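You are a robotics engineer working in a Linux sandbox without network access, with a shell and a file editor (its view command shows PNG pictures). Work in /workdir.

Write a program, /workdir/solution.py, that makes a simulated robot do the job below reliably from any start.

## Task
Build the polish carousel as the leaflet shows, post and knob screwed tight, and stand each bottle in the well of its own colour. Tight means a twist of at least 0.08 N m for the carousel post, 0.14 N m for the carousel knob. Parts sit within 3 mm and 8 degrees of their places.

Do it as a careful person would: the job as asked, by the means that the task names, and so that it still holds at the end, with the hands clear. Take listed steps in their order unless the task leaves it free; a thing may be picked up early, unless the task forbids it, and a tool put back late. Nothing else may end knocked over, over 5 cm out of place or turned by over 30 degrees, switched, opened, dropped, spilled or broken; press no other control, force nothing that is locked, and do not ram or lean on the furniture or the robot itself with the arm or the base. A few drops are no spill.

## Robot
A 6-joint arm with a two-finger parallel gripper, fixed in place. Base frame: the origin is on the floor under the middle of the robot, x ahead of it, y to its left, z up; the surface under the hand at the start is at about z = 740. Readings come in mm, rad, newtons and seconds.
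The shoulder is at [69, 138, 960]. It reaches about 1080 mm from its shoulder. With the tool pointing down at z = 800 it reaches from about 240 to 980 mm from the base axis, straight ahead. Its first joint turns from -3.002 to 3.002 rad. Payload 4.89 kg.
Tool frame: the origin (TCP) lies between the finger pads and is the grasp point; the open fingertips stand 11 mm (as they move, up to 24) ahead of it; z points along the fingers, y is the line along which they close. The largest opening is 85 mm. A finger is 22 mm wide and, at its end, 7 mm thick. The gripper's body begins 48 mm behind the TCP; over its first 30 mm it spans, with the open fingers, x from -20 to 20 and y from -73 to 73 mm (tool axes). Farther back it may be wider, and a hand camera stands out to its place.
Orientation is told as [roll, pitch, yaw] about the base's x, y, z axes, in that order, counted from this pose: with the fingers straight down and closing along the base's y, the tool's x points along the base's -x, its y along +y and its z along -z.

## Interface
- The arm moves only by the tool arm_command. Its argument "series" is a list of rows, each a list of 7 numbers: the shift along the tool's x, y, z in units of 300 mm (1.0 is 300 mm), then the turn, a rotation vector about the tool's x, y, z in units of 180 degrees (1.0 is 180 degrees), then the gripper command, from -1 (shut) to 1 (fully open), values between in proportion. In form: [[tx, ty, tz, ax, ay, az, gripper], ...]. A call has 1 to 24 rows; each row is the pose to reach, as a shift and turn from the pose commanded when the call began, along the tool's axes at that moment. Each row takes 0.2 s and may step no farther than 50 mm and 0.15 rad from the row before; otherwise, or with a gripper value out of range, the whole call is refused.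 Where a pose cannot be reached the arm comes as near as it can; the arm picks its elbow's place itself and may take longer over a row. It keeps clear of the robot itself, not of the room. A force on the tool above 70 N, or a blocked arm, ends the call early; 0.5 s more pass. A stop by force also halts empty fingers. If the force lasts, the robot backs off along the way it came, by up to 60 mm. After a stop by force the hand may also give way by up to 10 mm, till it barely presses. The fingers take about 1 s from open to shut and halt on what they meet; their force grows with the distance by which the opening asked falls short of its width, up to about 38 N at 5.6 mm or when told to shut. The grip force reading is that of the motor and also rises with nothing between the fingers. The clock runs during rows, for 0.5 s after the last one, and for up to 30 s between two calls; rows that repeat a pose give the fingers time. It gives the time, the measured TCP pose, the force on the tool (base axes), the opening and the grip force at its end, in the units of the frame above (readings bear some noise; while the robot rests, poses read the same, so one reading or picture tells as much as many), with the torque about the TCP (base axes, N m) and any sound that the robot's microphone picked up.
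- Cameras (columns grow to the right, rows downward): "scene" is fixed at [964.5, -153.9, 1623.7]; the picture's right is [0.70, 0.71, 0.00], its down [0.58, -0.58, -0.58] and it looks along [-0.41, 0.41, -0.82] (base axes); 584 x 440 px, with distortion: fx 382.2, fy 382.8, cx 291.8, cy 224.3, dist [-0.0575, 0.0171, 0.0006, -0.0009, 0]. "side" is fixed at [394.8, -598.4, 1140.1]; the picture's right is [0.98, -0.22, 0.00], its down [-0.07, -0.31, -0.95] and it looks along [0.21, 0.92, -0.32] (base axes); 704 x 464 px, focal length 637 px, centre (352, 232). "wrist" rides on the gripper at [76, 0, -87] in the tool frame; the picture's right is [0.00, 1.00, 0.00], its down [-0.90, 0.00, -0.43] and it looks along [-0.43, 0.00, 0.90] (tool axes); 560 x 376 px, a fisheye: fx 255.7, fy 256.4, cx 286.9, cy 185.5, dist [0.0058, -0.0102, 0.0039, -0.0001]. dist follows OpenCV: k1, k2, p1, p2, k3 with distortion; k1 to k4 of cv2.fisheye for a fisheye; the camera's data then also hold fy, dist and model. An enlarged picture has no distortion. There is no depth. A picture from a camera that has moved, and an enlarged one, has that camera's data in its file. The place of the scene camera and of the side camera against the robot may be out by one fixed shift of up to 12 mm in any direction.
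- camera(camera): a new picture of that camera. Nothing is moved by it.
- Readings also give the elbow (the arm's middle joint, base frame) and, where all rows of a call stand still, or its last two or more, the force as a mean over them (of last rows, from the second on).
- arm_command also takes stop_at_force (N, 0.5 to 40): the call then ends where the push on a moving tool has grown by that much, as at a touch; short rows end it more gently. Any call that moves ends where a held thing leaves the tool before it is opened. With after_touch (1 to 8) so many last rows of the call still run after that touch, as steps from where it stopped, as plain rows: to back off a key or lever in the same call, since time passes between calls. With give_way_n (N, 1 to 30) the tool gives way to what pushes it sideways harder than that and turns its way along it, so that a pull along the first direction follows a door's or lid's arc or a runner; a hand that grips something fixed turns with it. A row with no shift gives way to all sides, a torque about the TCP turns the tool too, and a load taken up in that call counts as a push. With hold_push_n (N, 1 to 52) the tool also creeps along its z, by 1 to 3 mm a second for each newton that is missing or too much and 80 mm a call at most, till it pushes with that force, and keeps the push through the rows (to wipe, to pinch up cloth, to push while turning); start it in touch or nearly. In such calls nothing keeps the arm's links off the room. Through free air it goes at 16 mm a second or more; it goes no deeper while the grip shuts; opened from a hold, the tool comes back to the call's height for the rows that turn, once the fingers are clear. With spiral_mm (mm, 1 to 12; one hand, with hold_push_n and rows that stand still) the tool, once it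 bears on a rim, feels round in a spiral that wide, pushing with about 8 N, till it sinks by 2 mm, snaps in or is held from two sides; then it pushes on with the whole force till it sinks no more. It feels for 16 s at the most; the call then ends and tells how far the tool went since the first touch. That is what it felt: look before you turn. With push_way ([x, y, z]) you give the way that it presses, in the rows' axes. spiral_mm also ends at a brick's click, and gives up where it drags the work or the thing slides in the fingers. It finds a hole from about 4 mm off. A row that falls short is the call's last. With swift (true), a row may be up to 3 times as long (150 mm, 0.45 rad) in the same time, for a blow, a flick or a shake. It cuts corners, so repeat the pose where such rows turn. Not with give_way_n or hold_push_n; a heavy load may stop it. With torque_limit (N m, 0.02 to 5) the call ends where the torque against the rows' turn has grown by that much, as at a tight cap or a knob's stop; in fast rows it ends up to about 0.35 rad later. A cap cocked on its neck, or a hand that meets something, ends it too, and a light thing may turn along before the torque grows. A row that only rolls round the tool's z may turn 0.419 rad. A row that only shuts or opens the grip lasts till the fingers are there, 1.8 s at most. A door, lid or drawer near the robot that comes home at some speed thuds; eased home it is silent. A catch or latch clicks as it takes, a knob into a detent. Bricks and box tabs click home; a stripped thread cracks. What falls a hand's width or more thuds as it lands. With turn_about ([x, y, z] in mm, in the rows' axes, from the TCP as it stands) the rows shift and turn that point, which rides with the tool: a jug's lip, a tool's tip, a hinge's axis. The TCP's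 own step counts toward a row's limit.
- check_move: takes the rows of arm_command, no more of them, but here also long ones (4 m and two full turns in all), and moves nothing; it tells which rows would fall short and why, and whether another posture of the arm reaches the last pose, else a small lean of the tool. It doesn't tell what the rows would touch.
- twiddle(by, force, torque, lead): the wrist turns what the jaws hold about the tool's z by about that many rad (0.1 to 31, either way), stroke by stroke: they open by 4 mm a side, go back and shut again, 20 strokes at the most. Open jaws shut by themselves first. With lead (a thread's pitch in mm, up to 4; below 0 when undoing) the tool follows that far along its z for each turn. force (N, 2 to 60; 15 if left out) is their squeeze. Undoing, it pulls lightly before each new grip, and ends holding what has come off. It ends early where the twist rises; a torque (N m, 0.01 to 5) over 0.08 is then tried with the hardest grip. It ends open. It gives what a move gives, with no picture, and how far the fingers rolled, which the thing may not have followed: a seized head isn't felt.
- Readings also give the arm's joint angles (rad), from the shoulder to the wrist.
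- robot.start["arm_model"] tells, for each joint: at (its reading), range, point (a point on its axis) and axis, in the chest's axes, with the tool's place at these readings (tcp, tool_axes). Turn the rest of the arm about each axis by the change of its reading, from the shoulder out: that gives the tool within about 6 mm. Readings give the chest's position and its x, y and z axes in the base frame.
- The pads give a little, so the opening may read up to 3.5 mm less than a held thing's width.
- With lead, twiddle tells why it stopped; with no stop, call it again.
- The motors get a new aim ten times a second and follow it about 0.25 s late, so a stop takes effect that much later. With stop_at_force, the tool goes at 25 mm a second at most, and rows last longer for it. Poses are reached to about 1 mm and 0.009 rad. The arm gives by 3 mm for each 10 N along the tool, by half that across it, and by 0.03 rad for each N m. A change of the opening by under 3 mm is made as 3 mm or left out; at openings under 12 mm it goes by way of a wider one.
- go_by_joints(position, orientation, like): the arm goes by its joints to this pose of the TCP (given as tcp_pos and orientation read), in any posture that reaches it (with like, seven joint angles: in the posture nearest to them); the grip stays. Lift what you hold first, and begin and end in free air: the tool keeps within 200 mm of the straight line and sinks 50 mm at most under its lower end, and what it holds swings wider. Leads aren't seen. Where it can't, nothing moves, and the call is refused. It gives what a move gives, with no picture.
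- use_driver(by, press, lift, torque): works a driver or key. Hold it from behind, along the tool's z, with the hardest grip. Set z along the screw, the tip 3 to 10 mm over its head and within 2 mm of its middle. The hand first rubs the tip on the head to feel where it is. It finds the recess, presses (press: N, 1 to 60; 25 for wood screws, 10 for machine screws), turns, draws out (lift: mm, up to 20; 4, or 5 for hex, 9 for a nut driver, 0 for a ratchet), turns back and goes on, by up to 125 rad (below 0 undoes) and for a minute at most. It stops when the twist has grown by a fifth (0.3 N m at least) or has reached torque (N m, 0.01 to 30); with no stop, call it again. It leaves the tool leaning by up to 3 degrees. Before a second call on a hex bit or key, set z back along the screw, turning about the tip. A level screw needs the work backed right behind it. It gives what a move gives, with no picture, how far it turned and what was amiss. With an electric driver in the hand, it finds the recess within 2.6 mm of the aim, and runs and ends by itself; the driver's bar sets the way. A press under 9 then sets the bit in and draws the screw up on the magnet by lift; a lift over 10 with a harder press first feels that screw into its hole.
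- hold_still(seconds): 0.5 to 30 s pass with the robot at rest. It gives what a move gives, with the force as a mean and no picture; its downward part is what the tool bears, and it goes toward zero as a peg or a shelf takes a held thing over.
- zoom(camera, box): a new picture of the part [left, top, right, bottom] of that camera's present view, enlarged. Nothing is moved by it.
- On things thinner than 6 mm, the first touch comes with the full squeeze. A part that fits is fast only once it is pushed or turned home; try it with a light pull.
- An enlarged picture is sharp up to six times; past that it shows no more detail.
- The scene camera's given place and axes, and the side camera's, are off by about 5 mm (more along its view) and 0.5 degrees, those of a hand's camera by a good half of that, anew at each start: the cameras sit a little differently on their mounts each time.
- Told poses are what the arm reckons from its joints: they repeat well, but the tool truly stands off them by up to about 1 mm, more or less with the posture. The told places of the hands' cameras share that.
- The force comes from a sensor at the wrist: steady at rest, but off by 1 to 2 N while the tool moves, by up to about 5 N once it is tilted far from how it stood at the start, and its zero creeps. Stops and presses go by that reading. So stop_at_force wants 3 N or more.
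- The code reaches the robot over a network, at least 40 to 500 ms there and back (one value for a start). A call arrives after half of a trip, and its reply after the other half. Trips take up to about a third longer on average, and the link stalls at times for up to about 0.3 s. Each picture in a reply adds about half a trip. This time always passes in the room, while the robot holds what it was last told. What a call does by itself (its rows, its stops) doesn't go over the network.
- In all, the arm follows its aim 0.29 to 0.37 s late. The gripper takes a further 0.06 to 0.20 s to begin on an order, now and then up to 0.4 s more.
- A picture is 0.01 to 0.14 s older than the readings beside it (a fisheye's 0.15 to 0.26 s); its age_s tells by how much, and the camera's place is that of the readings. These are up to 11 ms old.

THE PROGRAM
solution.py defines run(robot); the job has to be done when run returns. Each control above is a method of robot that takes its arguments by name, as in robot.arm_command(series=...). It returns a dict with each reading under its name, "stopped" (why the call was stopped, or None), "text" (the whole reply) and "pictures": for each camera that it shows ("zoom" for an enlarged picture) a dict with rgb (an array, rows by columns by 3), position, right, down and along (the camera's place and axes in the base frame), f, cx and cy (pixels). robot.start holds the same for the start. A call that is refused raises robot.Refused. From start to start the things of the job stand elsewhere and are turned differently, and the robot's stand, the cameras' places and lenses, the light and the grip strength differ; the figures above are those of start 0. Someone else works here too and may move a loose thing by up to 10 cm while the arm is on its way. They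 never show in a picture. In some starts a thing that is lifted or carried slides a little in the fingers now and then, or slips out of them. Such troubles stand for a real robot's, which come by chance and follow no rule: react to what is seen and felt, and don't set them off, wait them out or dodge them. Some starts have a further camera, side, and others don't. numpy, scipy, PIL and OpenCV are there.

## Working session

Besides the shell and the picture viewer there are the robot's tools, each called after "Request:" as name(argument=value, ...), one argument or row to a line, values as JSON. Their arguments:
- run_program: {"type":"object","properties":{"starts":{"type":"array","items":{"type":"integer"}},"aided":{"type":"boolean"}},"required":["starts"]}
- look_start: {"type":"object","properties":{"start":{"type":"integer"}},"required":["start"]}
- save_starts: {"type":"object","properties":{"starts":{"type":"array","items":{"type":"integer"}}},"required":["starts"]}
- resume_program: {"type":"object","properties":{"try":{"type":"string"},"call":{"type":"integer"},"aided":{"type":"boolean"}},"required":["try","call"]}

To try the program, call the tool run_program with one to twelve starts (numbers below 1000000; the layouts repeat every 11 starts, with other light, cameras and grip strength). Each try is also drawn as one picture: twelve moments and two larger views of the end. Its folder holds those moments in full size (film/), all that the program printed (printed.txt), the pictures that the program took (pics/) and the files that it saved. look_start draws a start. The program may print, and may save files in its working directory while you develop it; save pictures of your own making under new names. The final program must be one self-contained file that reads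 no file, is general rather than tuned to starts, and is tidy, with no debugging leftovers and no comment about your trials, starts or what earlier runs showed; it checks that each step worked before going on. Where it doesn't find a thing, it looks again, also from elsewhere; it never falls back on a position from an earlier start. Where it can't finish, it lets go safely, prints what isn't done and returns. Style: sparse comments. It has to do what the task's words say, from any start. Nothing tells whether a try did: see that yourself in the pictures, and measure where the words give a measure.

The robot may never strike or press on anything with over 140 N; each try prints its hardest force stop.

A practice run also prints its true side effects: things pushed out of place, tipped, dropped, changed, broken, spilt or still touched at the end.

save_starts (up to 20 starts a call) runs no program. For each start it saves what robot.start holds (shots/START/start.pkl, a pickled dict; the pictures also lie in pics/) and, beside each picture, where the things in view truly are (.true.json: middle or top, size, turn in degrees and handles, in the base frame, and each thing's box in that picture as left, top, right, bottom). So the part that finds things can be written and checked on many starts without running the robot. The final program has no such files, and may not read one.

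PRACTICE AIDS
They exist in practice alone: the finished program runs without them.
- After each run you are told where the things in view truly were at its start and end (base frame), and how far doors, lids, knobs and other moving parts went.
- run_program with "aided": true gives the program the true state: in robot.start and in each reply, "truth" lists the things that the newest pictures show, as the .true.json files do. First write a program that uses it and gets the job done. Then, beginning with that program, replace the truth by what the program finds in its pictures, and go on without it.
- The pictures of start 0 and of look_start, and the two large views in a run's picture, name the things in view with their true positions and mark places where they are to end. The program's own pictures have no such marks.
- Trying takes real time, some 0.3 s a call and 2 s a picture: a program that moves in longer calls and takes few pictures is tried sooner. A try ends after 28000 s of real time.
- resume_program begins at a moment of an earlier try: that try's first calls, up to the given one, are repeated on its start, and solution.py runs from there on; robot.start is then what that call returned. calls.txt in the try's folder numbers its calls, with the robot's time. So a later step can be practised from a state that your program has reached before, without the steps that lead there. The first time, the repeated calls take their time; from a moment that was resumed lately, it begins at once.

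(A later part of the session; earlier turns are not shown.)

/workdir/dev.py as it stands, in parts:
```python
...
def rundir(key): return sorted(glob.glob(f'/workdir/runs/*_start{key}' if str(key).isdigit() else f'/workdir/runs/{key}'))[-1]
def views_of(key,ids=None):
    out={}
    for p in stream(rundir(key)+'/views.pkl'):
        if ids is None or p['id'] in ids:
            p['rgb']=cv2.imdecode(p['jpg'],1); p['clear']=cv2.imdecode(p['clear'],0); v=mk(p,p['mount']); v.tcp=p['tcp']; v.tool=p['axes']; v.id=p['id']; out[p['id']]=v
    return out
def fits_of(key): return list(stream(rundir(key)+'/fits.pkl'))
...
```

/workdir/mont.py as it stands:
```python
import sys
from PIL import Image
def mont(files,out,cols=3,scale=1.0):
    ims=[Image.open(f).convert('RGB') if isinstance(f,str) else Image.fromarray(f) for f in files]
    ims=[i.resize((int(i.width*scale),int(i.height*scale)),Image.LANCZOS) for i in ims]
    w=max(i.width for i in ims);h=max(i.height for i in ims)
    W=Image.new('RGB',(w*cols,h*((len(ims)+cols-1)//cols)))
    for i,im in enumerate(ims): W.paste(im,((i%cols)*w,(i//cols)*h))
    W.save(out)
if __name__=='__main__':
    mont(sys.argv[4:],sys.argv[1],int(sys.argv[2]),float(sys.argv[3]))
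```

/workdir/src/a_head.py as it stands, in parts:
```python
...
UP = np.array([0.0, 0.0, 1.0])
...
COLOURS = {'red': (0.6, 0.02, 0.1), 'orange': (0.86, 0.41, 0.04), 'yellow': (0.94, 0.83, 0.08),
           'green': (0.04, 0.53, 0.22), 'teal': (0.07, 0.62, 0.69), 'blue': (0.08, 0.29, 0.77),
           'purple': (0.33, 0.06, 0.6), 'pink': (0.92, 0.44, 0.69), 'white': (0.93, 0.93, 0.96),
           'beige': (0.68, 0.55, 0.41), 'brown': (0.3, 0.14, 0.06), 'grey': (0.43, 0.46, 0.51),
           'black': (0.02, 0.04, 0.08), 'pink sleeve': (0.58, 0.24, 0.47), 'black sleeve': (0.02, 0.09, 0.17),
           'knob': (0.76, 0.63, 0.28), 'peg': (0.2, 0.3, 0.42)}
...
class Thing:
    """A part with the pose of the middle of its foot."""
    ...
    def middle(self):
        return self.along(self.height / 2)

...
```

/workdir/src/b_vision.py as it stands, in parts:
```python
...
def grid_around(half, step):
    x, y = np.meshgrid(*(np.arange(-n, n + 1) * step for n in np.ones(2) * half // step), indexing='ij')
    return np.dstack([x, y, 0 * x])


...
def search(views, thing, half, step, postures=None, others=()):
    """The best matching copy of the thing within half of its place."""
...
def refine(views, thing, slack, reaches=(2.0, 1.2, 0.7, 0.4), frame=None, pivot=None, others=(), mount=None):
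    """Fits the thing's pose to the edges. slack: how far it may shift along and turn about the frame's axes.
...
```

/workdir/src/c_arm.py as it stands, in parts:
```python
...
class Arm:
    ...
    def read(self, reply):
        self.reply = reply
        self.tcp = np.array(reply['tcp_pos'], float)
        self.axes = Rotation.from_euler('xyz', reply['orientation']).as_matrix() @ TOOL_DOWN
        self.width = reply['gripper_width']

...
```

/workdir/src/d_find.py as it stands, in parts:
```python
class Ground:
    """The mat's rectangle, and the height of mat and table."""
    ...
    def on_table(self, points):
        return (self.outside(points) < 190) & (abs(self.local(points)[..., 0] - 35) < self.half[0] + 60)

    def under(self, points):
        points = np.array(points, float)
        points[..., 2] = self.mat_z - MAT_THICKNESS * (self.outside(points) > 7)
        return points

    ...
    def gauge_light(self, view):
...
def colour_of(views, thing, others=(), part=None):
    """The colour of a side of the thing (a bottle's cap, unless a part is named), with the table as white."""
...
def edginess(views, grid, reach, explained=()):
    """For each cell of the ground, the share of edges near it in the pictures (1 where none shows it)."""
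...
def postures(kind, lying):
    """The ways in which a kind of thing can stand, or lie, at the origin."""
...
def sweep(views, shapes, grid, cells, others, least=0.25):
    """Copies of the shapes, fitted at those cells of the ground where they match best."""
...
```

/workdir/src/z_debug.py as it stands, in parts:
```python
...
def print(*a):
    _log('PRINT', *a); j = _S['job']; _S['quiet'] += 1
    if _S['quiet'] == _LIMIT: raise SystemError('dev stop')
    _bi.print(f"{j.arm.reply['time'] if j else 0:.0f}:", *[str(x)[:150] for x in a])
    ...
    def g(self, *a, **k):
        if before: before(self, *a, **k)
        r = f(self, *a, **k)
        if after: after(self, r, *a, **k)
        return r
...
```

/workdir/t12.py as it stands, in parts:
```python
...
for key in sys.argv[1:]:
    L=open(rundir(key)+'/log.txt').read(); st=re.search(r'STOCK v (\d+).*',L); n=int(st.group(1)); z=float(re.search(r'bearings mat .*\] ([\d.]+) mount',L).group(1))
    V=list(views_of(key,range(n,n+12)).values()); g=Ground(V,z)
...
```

View /workdir/pics/v.png

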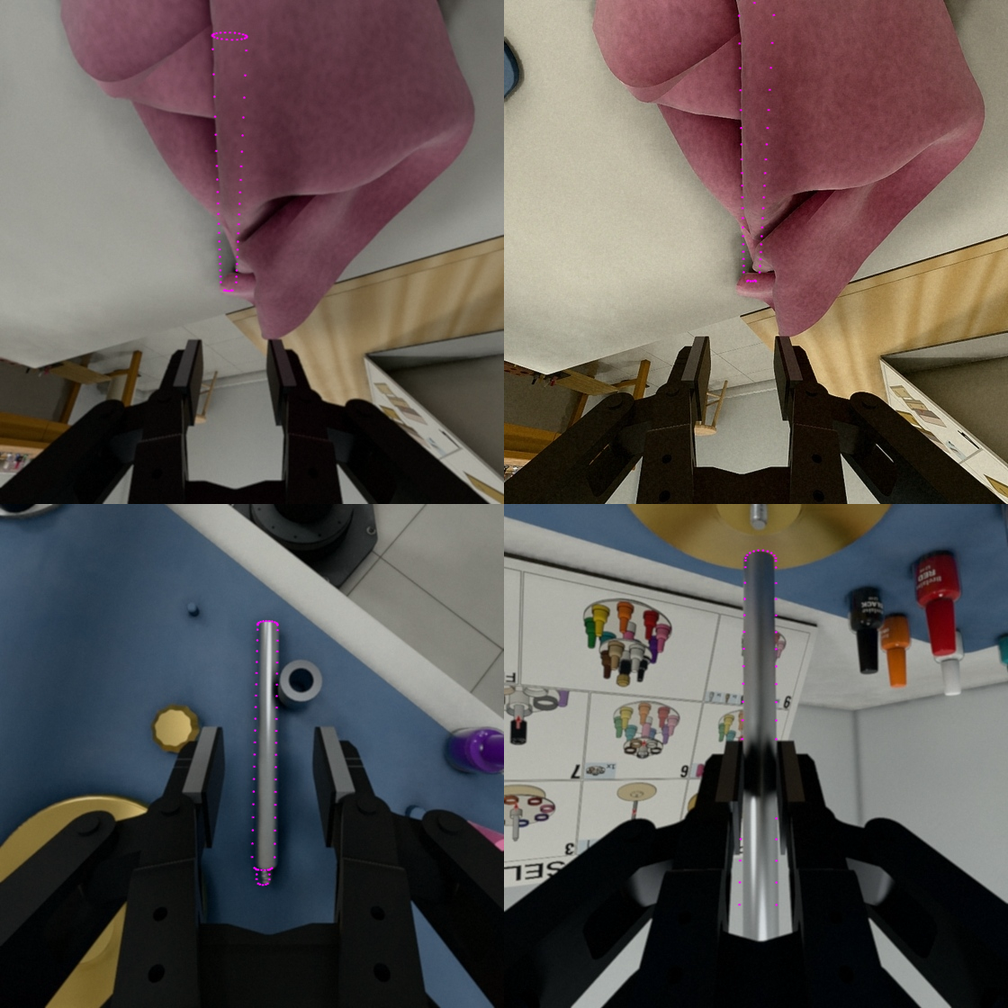

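```bash
cd /workdir && cat > t10.py <<'E'
from dev import *
import re
for f in fits_of('021_start43'):
    if f[2] in ([62],[63]): print(f[2],np.round(f[6][:,2],3),np.round(f[5],1))
v=views_of('021_start43',[62,63]); f=[f for f in fits_of('021_start43') if f[2]==[63]][0]; t=Thing('post',f[5],f[6])
s=refine(list(v.values()),t,[3,3,3,.1,.1,0],(2,1.5,1,.7,.5),t.axes); print(np.round(s.axis,3),np.round(s.pos,1),s.score)
COLOURS['post']=(.3,.36,.42)
for key,n in (('021_start42',23),('021_start42',37),('021_start43',22),('021_start43',36),('021_start43',94),('021_start46',22),('021_start46',36)):
    L=open(rundir(key)+'/log.txt').read(); z=float(re.search(r'bearings mat .*\] ([\d.]+) mount',L).group(1))
    V=list(views_of(key,range(n,n+12)).values()); g=Ground(V,z)
    for v in V: g.gauge_light(v)
    grid = g.under(grid_around(g.half + [100, 190], 2.5) @ g.axes.T + g.centre); C=[]
    for lying in (False,True):
        cells=grid[::2,::2] if lying else grid
        C+=sweep(V,postures('post',lying),cells,(edginess(V, cells + 12 * UP, 20) > 0.12)&g.on_table(cells),())
    print(key,n,' | '.join(f"{np.round(t.middle[:2]).astype(int)} {'U' if t.upright else 'L'} {t.score:.2f} {np.round(colour_of(V,t,part=0),2)}" for t in sorted(C,key=lambda t:-t.score)[:3]))
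E
python t10.py
```

```text
[62] [0.773 0.634 0.028] [503.1 302.5 749.8]
[63] [0.778 0.628 0.032] [503.  303.  750.4]
[0.773 0.634 0.021] [503.1 302.6 750.1] 0.5664915786555894
021_start42 23 [ 772 -205] L 0.43 [0.68 0.48 0.54] | [780 487] U 0.30 [1.   0.98 1.  ] | [ 807 -227] L 0.29 [0.86 0.55 0.68]
021_start42 37 [ 763 -194] L 0.39 [0.59 0.55 0.54] | [779 487] U 0.28 [0.99 0.99 1.  ] | [ 803 -225] L 0.28 [0.87 0.56 0.68]
021_start43 22 [484 460] U 0.40 [0.47 0.33 0.72] | [731 758] U 0.37 [0.19 0.4  0.92] | [ 877 -157] L 0.36 [0.78 0.48 0.6 ]
021_start43 36 [ 874 -157] L 0.41 [0.75 0.49 0.59] | [730 756] U 0.38 [0.18 0.4  0.92] | [483 461] U 0.35 [0.49 0.41 0.73]
021_start43 94 [ 871 -157] L 0.44 [0.69 0.48 0.55] | [483 461] U 0.37 [0.47 0.38 0.72] | [729 756] U 0.37 [0.19 0.39 0.93]
021_start46 22 [ 712 -245] L 0.43 [0.6  0.52 0.54] | [380 155] U 0.41 [0.23 0.35 0.48] | [684 577] U 0.37 [1.   0.53 0.09]
021_start46 36 [381 155] U 0.41 [0.23 0.35 0.49] | [ 712 -245] L 0.40 [0.6  0.53 0.54] | [684 577] U 0.35 [1.   0.53 0.1 ]
```

```bash
cd /workdir && python -c "
from dev import *
a=views_of('021_start42',[27,28,29,30,31,32]); mont([v.rgb for v in a.values()],'pics/v.png',3,.7)"
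```

```text
(no output)
```

View /workdir/pics/v.png

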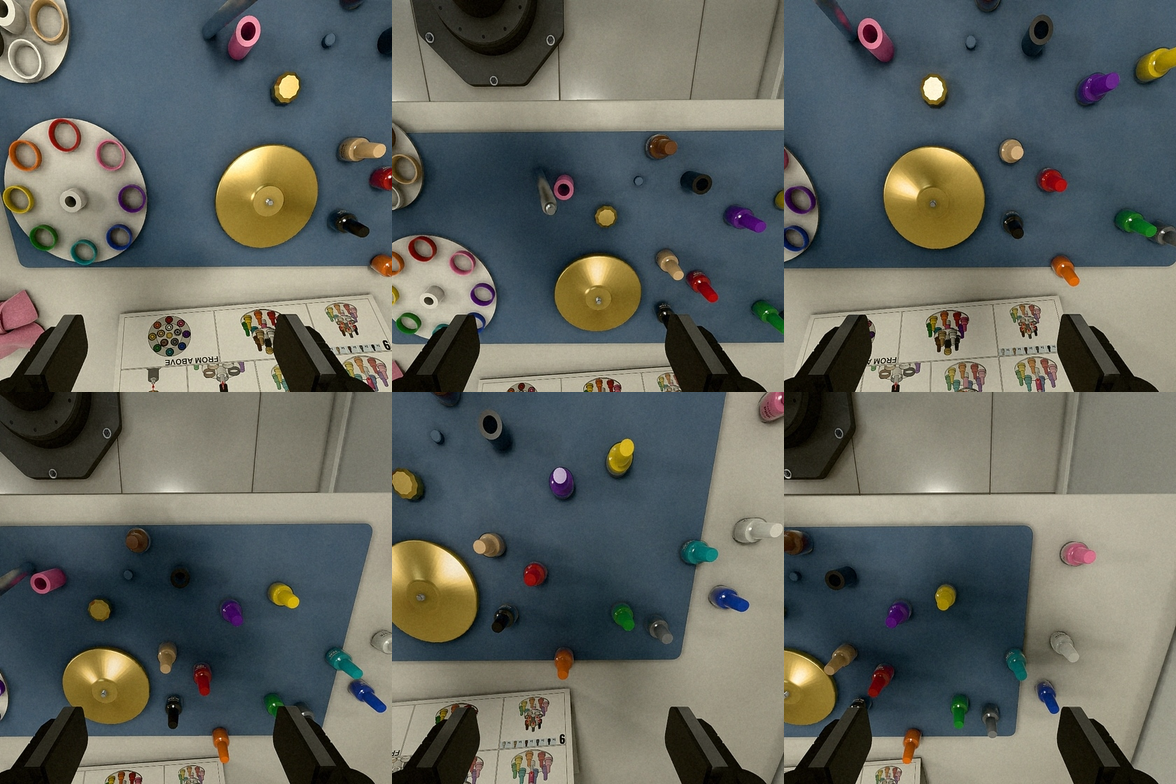

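```bash
cd /workdir && wc -l src/* && cat src/a_head.py src/b_vision.py
```

```text
  250 src/a_head.py
  181 src/b_vision.py
  153 src/c_arm.py
  200 src/d_find.py
  152 src/e_bench.py
  485 src/f_job.py
   25 src/x_collect.py
   16 src/y_drop.txt
   73 src/z_debug.py
 1535 total
"""Builds the polish carousel and stands each bottle in the well of its colour. Lengths in mm, angles in rad."""
import copy
from collections import namedtuple
from functools import lru_cache
from itertools import product

import cv2
import numpy as np
from scipy.optimize import linear_sum_assignment
from scipy.spatial.transform import Rotation

UP = np.array([0.0, 0.0, 1.0])
TOOL_DOWN = np.diag([-1.0, 1.0, -1.0])
TABLE_Z = 740.0
MAT_THICKNESS = 6.0
LEAFLET_HEIGHT = 250.0
DISC_THICKNESS = 4.0
THREAD_LEAD = 1.25
WELL_RING = {'large tier': 77.8, 'small tier': 39.75}
BOTTLES = {'large tier': ['red', 'orange', 'yellow', 'green', 'teal', 'blue', 'purple', 'pink'],
           'small tier': ['white', 'beige', 'brown', 'grey', 'black']}
TIER_OF = {colour: tier for tier, colours in BOTTLES.items() for colour in colours}

# The leaflet's steps, and the height of each part's foot in the finished carousel.
STEPS = [['post'], ['large tier'], BOTTLES['large tier'], ['pink sleeve'], ['small tier'], ['black sleeve'],
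         ['knob'], BOTTLES['small tier']]
NAMES = ['base'] + [name for step in STEPS for name in step]
SEATS = {'base': 0, 'post': 22, 'large tier': 22, 'pink sleeve': 52, 'small tier': 104, 'black sleeve': 134,
         'knob': 180}
POST_TOP = 189.0
CAROUSEL_RADIUS = 97.5
THREAD_START = {'post': 4.0, 'knob': 8.0}
TIGHTENING_TORQUE = {'post': 0.13, 'knob': 0.19}

# Where each kind is gripped: height on its axis, how far ahead of the TCP that point may be, width, leans of the tool.
Grip = namedtuple('Grip', 'height depths width leans')
GRIPS = {'post': Grip(133, [12], 14, [0, -0.35, 0.35]),
         'knob': Grip(13, [14, 17], 29, [0, -0.35, 0.35]),
         'large tier': Grip(23, [12], 28, [-0.7]),
         'small tier': Grip(24, [17, 19], 28, [0, -0.2, 0.2]),
         'pink sleeve': Grip(38, [12], 24, [-0.6, 0.6, -0.7, 0]),
         'black sleeve': Grip(28, [10], 24, [0, -0.35, 0.35, -0.65]),
         'bottle': Grip(53, [11], 16, [0, -0.3, 0.3, -0.55, 0.55, -0.72, 0.72])}
FINGER_PLAY = 20.0
HOVER = 95.0

# Colours as they look beside the white table.
MAT_COLOUR = (0.42, 0.54, 0.67)
COLOURS = {'red': (0.6, 0.02, 0.1), 'orange': (0.86, 0.41, 0.04), 'yellow': (0.94, 0.83, 0.08),
           'green': (0.04, 0.53, 0.22), 'teal': (0.07, 0.62, 0.69), 'blue': (0.08, 0.29, 0.77),
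           'purple': (0.33, 0.06, 0.6), 'pink': (0.92, 0.44, 0.69), 'white': (0.93, 0.93, 0.96),
           'beige': (0.68, 0.55, 0.41), 'brown': (0.3, 0.14, 0.06), 'grey': (0.43, 0.46, 0.51),
           'black': (0.02, 0.04, 0.08), 'pink sleeve': (0.58, 0.24, 0.47), 'black sleeve': (0.02, 0.09, 0.17),
           'knob': (0.76, 0.63, 0.28), 'peg': (0.2, 0.3, 0.42)}


def well_centres(kind):
    return circle(len(BOTTLES[kind])) * WELL_RING[kind] + DISC_THICKNESS * UP


@lru_cache(maxsize=None)
def circle(count):
    angles = np.arange(count) * 2 * np.pi / count
    return np.c_[np.cos(angles), np.sin(angles), np.zeros(count)]


def tier_shape(kind, radius):
    wells = [(x, y, z, 16, 18, 18, 16.5, 'TtBb') for x, y, z in well_centres(kind)]
    return [(0, 0, 0, 4, radius, radius, 7.2, 'T'), (0, 0, 4, 30, 14, 14, 7.2, 'TtS')] + wells


# A shape is a list of upright frusta: x, y, foot z, top z, foot radius, top radius, bore radius, and the edges
# that show in a picture (T/B outer top/bottom rim, t/b inner rims, S the two sides, g for clear glass).
SHAPES = {
    'base': [(0, 0, 0, 10, 69.5, 69.5, 0, 'TB'), (0, 0, 10, 19, 69.5, 24, 0, ''), (0, 0, 19, 22, 24, 20, 0, 'T'),
             (0, 0, 22, 31.2, 3.9, 3.9, 0, 'BS'), (0, 0, 31.2, 32, 3.9, 3, 0, 'T')],
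    'post': [(0, 0, 0, 156, 7, 7, 0, 'BS'), (0, 0, 156, 158, 7, 5.6, 0, 'T'),
             (0, 0, 158, 166.2, 3.9, 3.9, 0, 'BS'), (0, 0, 166.2, 167, 3.9, 3, 0, 'T')],
    'large tier': tier_shape('large tier', 97.5),
    'small tier': tier_shape('small tier', 59.5),
    'pink sleeve': [(0, 0, 0, 52, 12, 12, 7.2, 'TtBbS')],
    'black sleeve': [(0, 0, 0, 44, 12, 12, 7.2, 'TtBbS')],
    'knob': [(0, 0, 0, 16.8, 14.5, 14.5, 0, 'TBS'), (0, 0, 16.8, 22, 14.5, 11.2, 0, 'T')],
    'peg': [(0, 0, 0, 10, 5, 5, 0, 'TBS')],
    'bottle': [(0, 0, 1, 29, 14.2, 14.5, 0, 'BSg'), (0, 0, 5.8, 30, 12.7, 13, 0, 'BS'),
               (0, 0, 30, 35.5, 13, 9, 0, ''), (0, 0, 35.5, 69, 8.9, 6.6, 0, 'TBS')],
}
LEAST_SCORE = {'base': 0.5, 'post': 0.3, 'large tier': 0.5, 'small tier': 0.5, 'pink sleeve': 0.55,
               'black sleeve': 0.5, 'knob': 0.55, 'bottle': 0.38, 'peg': 0.4}
LEAST_SCORE_AT_PLACE = {kind: min(score, 0.4 if kind in BOTTLES else 0.35) for kind, score in LEAST_SCORE.items()}


class Trouble(Exception):
    """A step did not go as expected."""


def turn(vector):
    return Rotation.from_rotvec(vector).as_matrix()


def turn_of(matrix):
    return Rotation.from_matrix(matrix).as_rotvec()


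def turn_onto(a, b):
    axis = np.cross(a, b)
    return turn(unit(axis) * np.arctan2(norm(axis), a @ b))


def norm(v):
    return np.linalg.norm(v, axis=-1)


def unit(v):
    return v / (norm(v)[..., None] + 1e-12)


def wrap(angle):
    return (angle + np.pi) % (2 * np.pi) - np.pi


def at_height(point, z):
    return np.array([point[0], point[1], z], float)


def tool_axes(yaw, lean=0.0):
    """Tool pointing down; a negative lean tips the wrist toward the camera's side."""
    return turn(yaw * UP) @ turn([0, lean, 0]) @ TOOL_DOWN


def points_down(axes):
    return axes[2, 2] < -0.995


class Thing:
    """A part with the pose of the middle of its foot."""

    def __init__(self, name, pos=(0, 0, 0), axes=None):
        self.name, self.kind = name, 'bottle' if name in TIER_OF else name
        self.pos = np.array(pos, float)
        self.axes = np.eye(3) if axes is None else axes
        self.shape = SHAPES[self.kind]
        self.height = max(s[3] for s in self.shape)
        self.radius = self.shape[0][5]
        self.score = 0.0

    @property
    def label(self):
        return f'{self.name} bottle' if self.name in TIER_OF else self.name

    @property
    def axis(self):
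        return self.axes[:, 2]

    @property
    def middle(self):
        return self.along(self.height / 2)

    @property
    def head(self):
        """Middle and radius of a ball round the thing's upper end."""
        half = min(self.height / 2, 35)
        return self.along(self.height - half), np.hypot(half, self.radius) + 8

    @property
    def upright(self):
        return self.axis[2] > 0.9

    @property
    def yaw(self):
        return np.arctan2(self.axes[1, 0], self.axes[0, 0])

    def along(self, height):
        return self.pos + height * self.axis

    def to_world(self, points):
        return points @ self.axes.T + self.pos

    def posed(self, pos, axes=None):
        other = copy.copy(self)
        other.pos, other.axes = np.array(pos, float), self.axes if axes is None else axes
        return other

    def within(self, origin, axes):
        return self.posed(axes.T @ (self.pos - origin), axes.T @ self.axes)

    def spun(self, angle):
        return self.posed(self.pos, self.axes @ turn(angle * UP))

    def turned(self, vector, pivot):
        return self.posed(pivot + turn(vector) @ (self.pos - pivot), turn(vector) @ self.axes)

    def laid(self, spot, heading):
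        axes = turn(heading * UP) @ turn([0, np.pi / 2, 0])
        return self.posed(spot + self.radius * UP - self.height / 2 * axes[:, 2], axes)

    def outline(self, eye, spacing):
        """Points and directions of the edges that can be seen from eye."""
        local = (eye - self.pos) @ self.axes
        points, ways = [], []
        for x, y, z0, z1, r0, r1, bore, edges in self.shape:
            for key, r, z in (('T', r1, z1), ('B', r0, z0), ('t', bore, z1), ('b', bore, z0)):
                if key in edges:
                    ring = circle(max(10, int(2 * np.pi * min(r, 50) / spacing)))
                    points.append(ring * r + [x, y, z])
                    ways.append(ring[:, [1, 0, 2]] * [-1, 1, 0])
            e = local - [x, y, z0]
            cosine = (r0 + (r1 - r0) / (z1 - z0) * e[2]) / (np.hypot(e[0], e[1]) + 1e-9)
            if 'S' in edges and abs(cosine) < 1:
                count = int(np.clip((z1 - z0) * norm(unit(e)[:2]) / spacing, 2, 40 / spacing))
                share = (np.arange(count)[:, None] + 0.5) / count
                for side in (-1, 1):
                    angle = np.arctan2(e[1], e[0]) + side * np.arccos(cosine)
                    out = np.array([np.cos(angle), np.sin(angle), 0])
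                    a, b = out * r0 + [x, y, z0], out * r1 + [x, y, z1]
                    points.append(a + (b - a) * share)
                    ways.append(np.tile(unit(b - a), (count, 1)))
        points, ways = self.to_world(np.vstack(points)), np.vstack(ways) @ self.axes.T
        seen = ~self.hides(points, eye)
        return points[seen], ways[seen]

    def hides(self, points, eye, grow=-0.15):
        p = (points - self.pos) @ self.axes
        d = unit((eye - points) @ self.axes)
        hidden = np.zeros(len(p), bool)
        middle = [0, 0, self.height / 2] - p
        if ((middle ** 2).sum(1) - (middle * d).sum(1) ** 2 > (self.radius + self.height / 2) ** 2).all():
            return hidden
        dz = np.where(abs(d[:, 2]) < 1e-6, 1e-6, d[:, 2])
        a = (d[:, :2] ** 2).sum(1)
        for x, y, z0, z1, r0, r1, bore, _ in (s for s in self.shape if 'g' not in s[7]):
            t0, t1 = (z0 - p[:, 2]) / dz, (z1 - p[:, 2]) / dz
            near, far = np.maximum(np.minimum(t0, t1), 0), np.maximum(t0, t1)
            q = p[:, :2] - [x, y]
            slope = (r1 - r0) / (z1 - z0)
            r, dr = r0 + grow + slope * (p[:, 2] - z0), slope * dz
            b = (q * d[:, :2]).sum(1)
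            t = np.stack([near, far, np.clip((r * dr - b) / (a - dr * dr + 1e-12), near, far)])
            off = a * t * t + 2 * b * t + (q * q).sum(1)
            outside_bore = off.max(0) > (bore - grow) ** 2 if bore else True
            hidden |= (far > near) & (off < (r + dr * t) ** 2).any(0) & outside_bore
        return hidden

    def columns(self):
        """Upright cylinders (x, y, radius, top) that cover the thing and all beneath it."""
        if abs(self.axis[2]) > 0.97:
            return [(*self.to_world(np.array([x, y, z1]))[:2], max(r0, r1),
                     max(self.along(z0)[2], self.along(z1)[2])) for x, y, z0, z1, r0, r1, _, _ in self.shape]
        spots = [self.along(h) for h in np.linspace(4, self.height - 4, 2 + int(self.height / 10))]
        return [(x, y, self.radius + 1, z + self.radius * norm(self.axis[:2])) for x, y, z in spots]


class View:
    """An enlarged (hence undistorted) picture of the wrist camera."""

    def __init__(self, picture, mount):
        self.rgb = picture['rgb']
        self.told_eye = np.array(picture['position'], float)
        self.told_axes = turn(turn_of(np.array([picture['right'], picture['down'], picture['along']], float).T))
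        self.f, self.centre = picture['f'], np.array([picture['cx'], picture['cy']])
        self.set_mount(mount)
        self.tones = np.sqrt(self.rgb.astype(np.float32) + 8) * 20
        self.smooth = cv2.GaussianBlur(self.tones, (0, 0), 0.9)
        self.fields = {}
        self.light = np.ones(3)
        self.clear = np.zeros(self.rgb.shape[:2], np.uint8)
        self.clear[3:-3, 3:-3] = 1

    def blank(self, points):
        cv2.fillConvexPoly(self.clear, cv2.convexHull(self.project(points.reshape(-1, 3)).astype(np.int32)), 0)

    def set_mount(self, mount):
        self.eye = self.told_eye + self.told_axes @ mount[:3]
        self.axes = self.told_axes @ turn(mount[3:])

    def project(self, points):
        q = (points - self.eye) @ self.axes
        return np.clip(q[..., :2] / np.maximum(q[..., 2:], 1.0) * self.f + self.centre, -9000, 9000)

    def pixel_size(self, point):
        return max((point - self.eye) @ self.axes[:, 2], 20.0) / self.f

    def shows(self, pixels):
        return sample(self.clear, pixels, cv2.INTER_NEAREST) > 0

    def edge_field(self, blur):
        """Doubled-angle direction of the colour edges, of length near 1 wherever there is a distinct edge."""
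        level = max(0, int(round(2 * np.log2(blur))))
        if level not in self.fields:
            blur = 2 ** (level / 2)
            image = cv2.GaussianBlur(self.tones, (0, 0), blur)
            gx, gy = (cv2.Sobel(image, cv2.CV_32F, *order, scale=blur / 8) for order in ((1, 0), (0, 1)))
            xx, xy, yy = (gx * gx).sum(2), (gx * gy).sum(2), (gy * gy).sum(2)
            self.fields[level] = np.dstack([xx - yy, 2 * xy]) / (xx + yy + 16)[..., None]
        return self.fields[level]

    def edges_of(self, thing, spacing, others=()):
        points, ways = thing.outline(self.eye, spacing)
        pixels = self.project(points)
        normals = unit(self.project(points + 0.1 * ways) - pixels)[:, ::-1] * [-1, 1]
        seen = self.shows(pixels)
        for other in others:
            seen &= ~other.hides(points, self.eye)
        return points, pixels, normals, seen

    def nearest_edges(self, pixels, normals, reach):
        """Offset along each normal to the likeliest edge, and that edge's strength."""
        steps = np.arange(-np.ceil(reach) - 1, np.ceil(reach) + 1.1, 0.5)
        profile = sample(self.smooth, pixels[:, None] + normals[:, None] * steps[:, None], cv2.INTER_CUBIC)
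        slope = norm(profile[:, 2:] - profile[:, :-2])
        before, here, after, steps = slope[:, :-2], slope[:, 1:-1], slope[:, 2:], steps[2:-2]
        merit = np.sqrt(here) * ((here >= before) & (here >= after)) * np.exp(-0.7 * (steps / reach) ** 2)
        best = np.arange(len(merit)), merit.argmax(1)
        shift = 0.5 * (before[best] - after[best]) / (before[best] - 2 * here[best] + after[best] - 1e-6)
        return steps[best[1]] + 0.5 * np.clip(shift, -1, 1), here[best] * (merit[best] > 0)


def sample(image, pixels, mode=cv2.INTER_LINEAR):
    grid = pixels.astype(np.float32).reshape(len(pixels), -1, 2)
    return cv2.remap(image, grid, None, mode).reshape(pixels.shape[:-1] + image.shape[2:])


def grid_around(half, step):
    x, y = np.meshgrid(*(np.arange(-n, n + 1) * step for n in np.ones(2) * half // step), indexing='ij')
    return np.dstack([x, y, 0 * x])


def match(views, thing, shifts, blur, others=()):
    """How well the pictures' edges follow the thing's outline (1 at best), for each shift of the thing."""
    total, weight = np.zeros(len(shifts)), np.zeros(len(shifts))
    for view in views:
        size = view.pixel_size(thing.middle)
        beyond = abs(view.project(thing.middle) - len(view.rgb) / 2).max() - len(view.rgb) / 2
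        if beyond * size > thing.radius + thing.height / 2:
            continue
        points, _, normals, seen = view.edges_of(thing, max(2.0, 2.5 * blur, thing.radius / 20), others)
        if others:
            points, normals = points[seen], normals[seen]
        if len(points) < 8:
            continue
        pixels = view.project(points + shifts[:, None])
        doubled = np.c_[normals[:, 0] ** 2 - normals[:, 1] ** 2, 2 * normals[:, 0] * normals[:, 1]]
        shown = view.shows(pixels) * (min(len(points) / 30, 1) if others else 1)
        total += ((sample(view.edge_field(blur / size), pixels) * doubled).sum(2) * shown).mean(1)
        weight += shown.mean(1)
    return total / np.maximum(weight, 0.6)


def search(views, thing, half, step, postures=None, others=()):
    """The best matching copy of the thing within half of its place."""
    shifts = grid_around(half, step).reshape(-1, 3)
    found = []
    for posture in postures or [thing]:
        scores = match(views, posture, shifts, 0.65 * step, others)
        found.append(posture.posed(posture.pos + shifts[scores.argmax()]))
        found[-1].score = scores.max()
    return max(found, key=lambda t: t.score)


def edge_equations(view, thing, pivot, reach, others):
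    """Rows for a shift and turn of the thing and of the camera on its mount, the gaps to close, their weights."""
    size = view.pixel_size(thing.middle)
    points, pixels, normals, seen = view.edges_of(thing, max(1.0, 3 * size), others)
    if seen.sum() < 8:
        return np.zeros((0, 12)), np.zeros(0), np.zeros(0)
    points, pixels, normals = points[seen], pixels[seen], normals[seen]
    gaps, strength = view.nearest_edges(pixels, normals, max(reach / size, 1.5))
    q = (points - view.eye) @ view.axes
    across = np.c_[normals, -(normals * q[:, :2]).sum(1) / q[:, 2]]
    world = across @ view.axes.T
    rows = np.c_[world, np.cross(points - pivot, world), -across, -np.cross(q, across)]
    return rows, gaps * q[:, 2] / view.f, np.clip(strength / 8, 0, 1) ** 2


def refine(views, thing, slack, reaches=(2.0, 1.2, 0.7, 0.4), frame=None, pivot=None, others=(), mount=None):
    """Fits the thing's pose to the edges. slack: how far it may shift along and turn about the frame's axes.

    With mount given, that error of the camera's mounting is fitted too, in place."""
    frame = np.eye(3) if frame is None else frame
    pivot = thing.middle if pivot is None else pivot
    scale = np.r_[slack, np.repeat([3.0, 0.005], 3) * (mount is not None)]
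    start, state = thing, np.zeros(12)
    for reach in reaches:
        parts = [edge_equations(view, thing, pivot, reach, others) for view in views]
        rows, gaps, trust = (np.concatenate(column) for column in zip(*parts))
        rows = np.c_[rows[:, :3] @ frame, rows[:, 3:6] @ frame, rows[:, 6:]] * scale
        step = np.zeros(12)
        for _ in range(6):
            weights = 2 * trust / (1 + ((gaps - rows @ step) / (0.3 * reach)) ** 2)
            step = np.linalg.solve((rows.T * weights) @ rows + np.eye(12), rows.T @ (weights * gaps) - state)
        state += step
        shift, spin = frame @ (state * scale)[:3], turn(frame @ (state * scale)[3:6])
        thing = start.posed(pivot + shift + spin @ (start.pos - pivot), spin @ start.axes)
        if mount is not None:
            mount += (step * scale)[6:]
            for view in views:
                view.set_mount(mount)
    thing.score = match(views, thing, np.zeros((1, 3)), 0.5, others)[0]
    return thing


def refit(views, thing, slack, half, others):
    """Fits the thing where it is thought to be, or within half of there if it matches clearly better."""
    starts = thing, search(views, thing, half, 1.5, others=others)
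    kept, moved = (refine(views, t, slack, (2.5, 1.5, 0.8, 0.5), t.axes, t.head[0], others) for t in starts)
    return moved if moved.score > kept.score + 0.08 else kept


def fit_in_hand(view, held, across, pivot):
    """Fits a thing that may have slid between the pads, tipped about the line across them or, if a tier, spun."""
    model = copy.copy(held)
    if held.kind == 'bottle' and unit(view.eye - held.middle) @ held.axis > 0.75:
        model.shape = held.shape[-1:]  # from above only the cap is sure: a well looks like the bottle's foot
    frame = np.c_[np.cross(across, held.axis), across, held.axis]
    slack = [0.5, 0.3, 0.7, 0.4 / held.height, 0.7 / held.height, 0.05 * (held.kind in BOTTLES)]

    def merit(thing):
        moved, tip = thing.to_world((pivot - held.pos) @ held.axes) - pivot, norm(thing.axis - held.axis)
        return thing.score - 0.025 * (norm(moved) + 0.7 * moved[2]) - min(2.5 * tip, 0.08 + 0.4 * tip)

    starts = []
    slides = np.r_[np.arange(-3, 4)[:, None] * frame[:, 0], np.arange(-9, 4)[:, None] * held.axis] * 1.5
    for tip, spin in product(np.arange(-9, 10) * 0.04, np.arange(-6, 7) * 0.04 if held.kind in BOTTLES else [0]):
        thing = model.spun(spin).turned(tip * across, pivot)
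        for slide, score in zip(slides, match([view], thing, slides, 0.9)):
            starts.append(thing.posed(thing.pos + slide))
            starts[-1].score = score
    starts = [model] + sorted(starts, key=merit)[-6:]
    seen = max((refine([view], t, slack, (1.5, 1, 0.6, 0.4, 0.3), frame, pivot) for t in starts), key=merit)
    seen.shape = held.shape
    return seen
```

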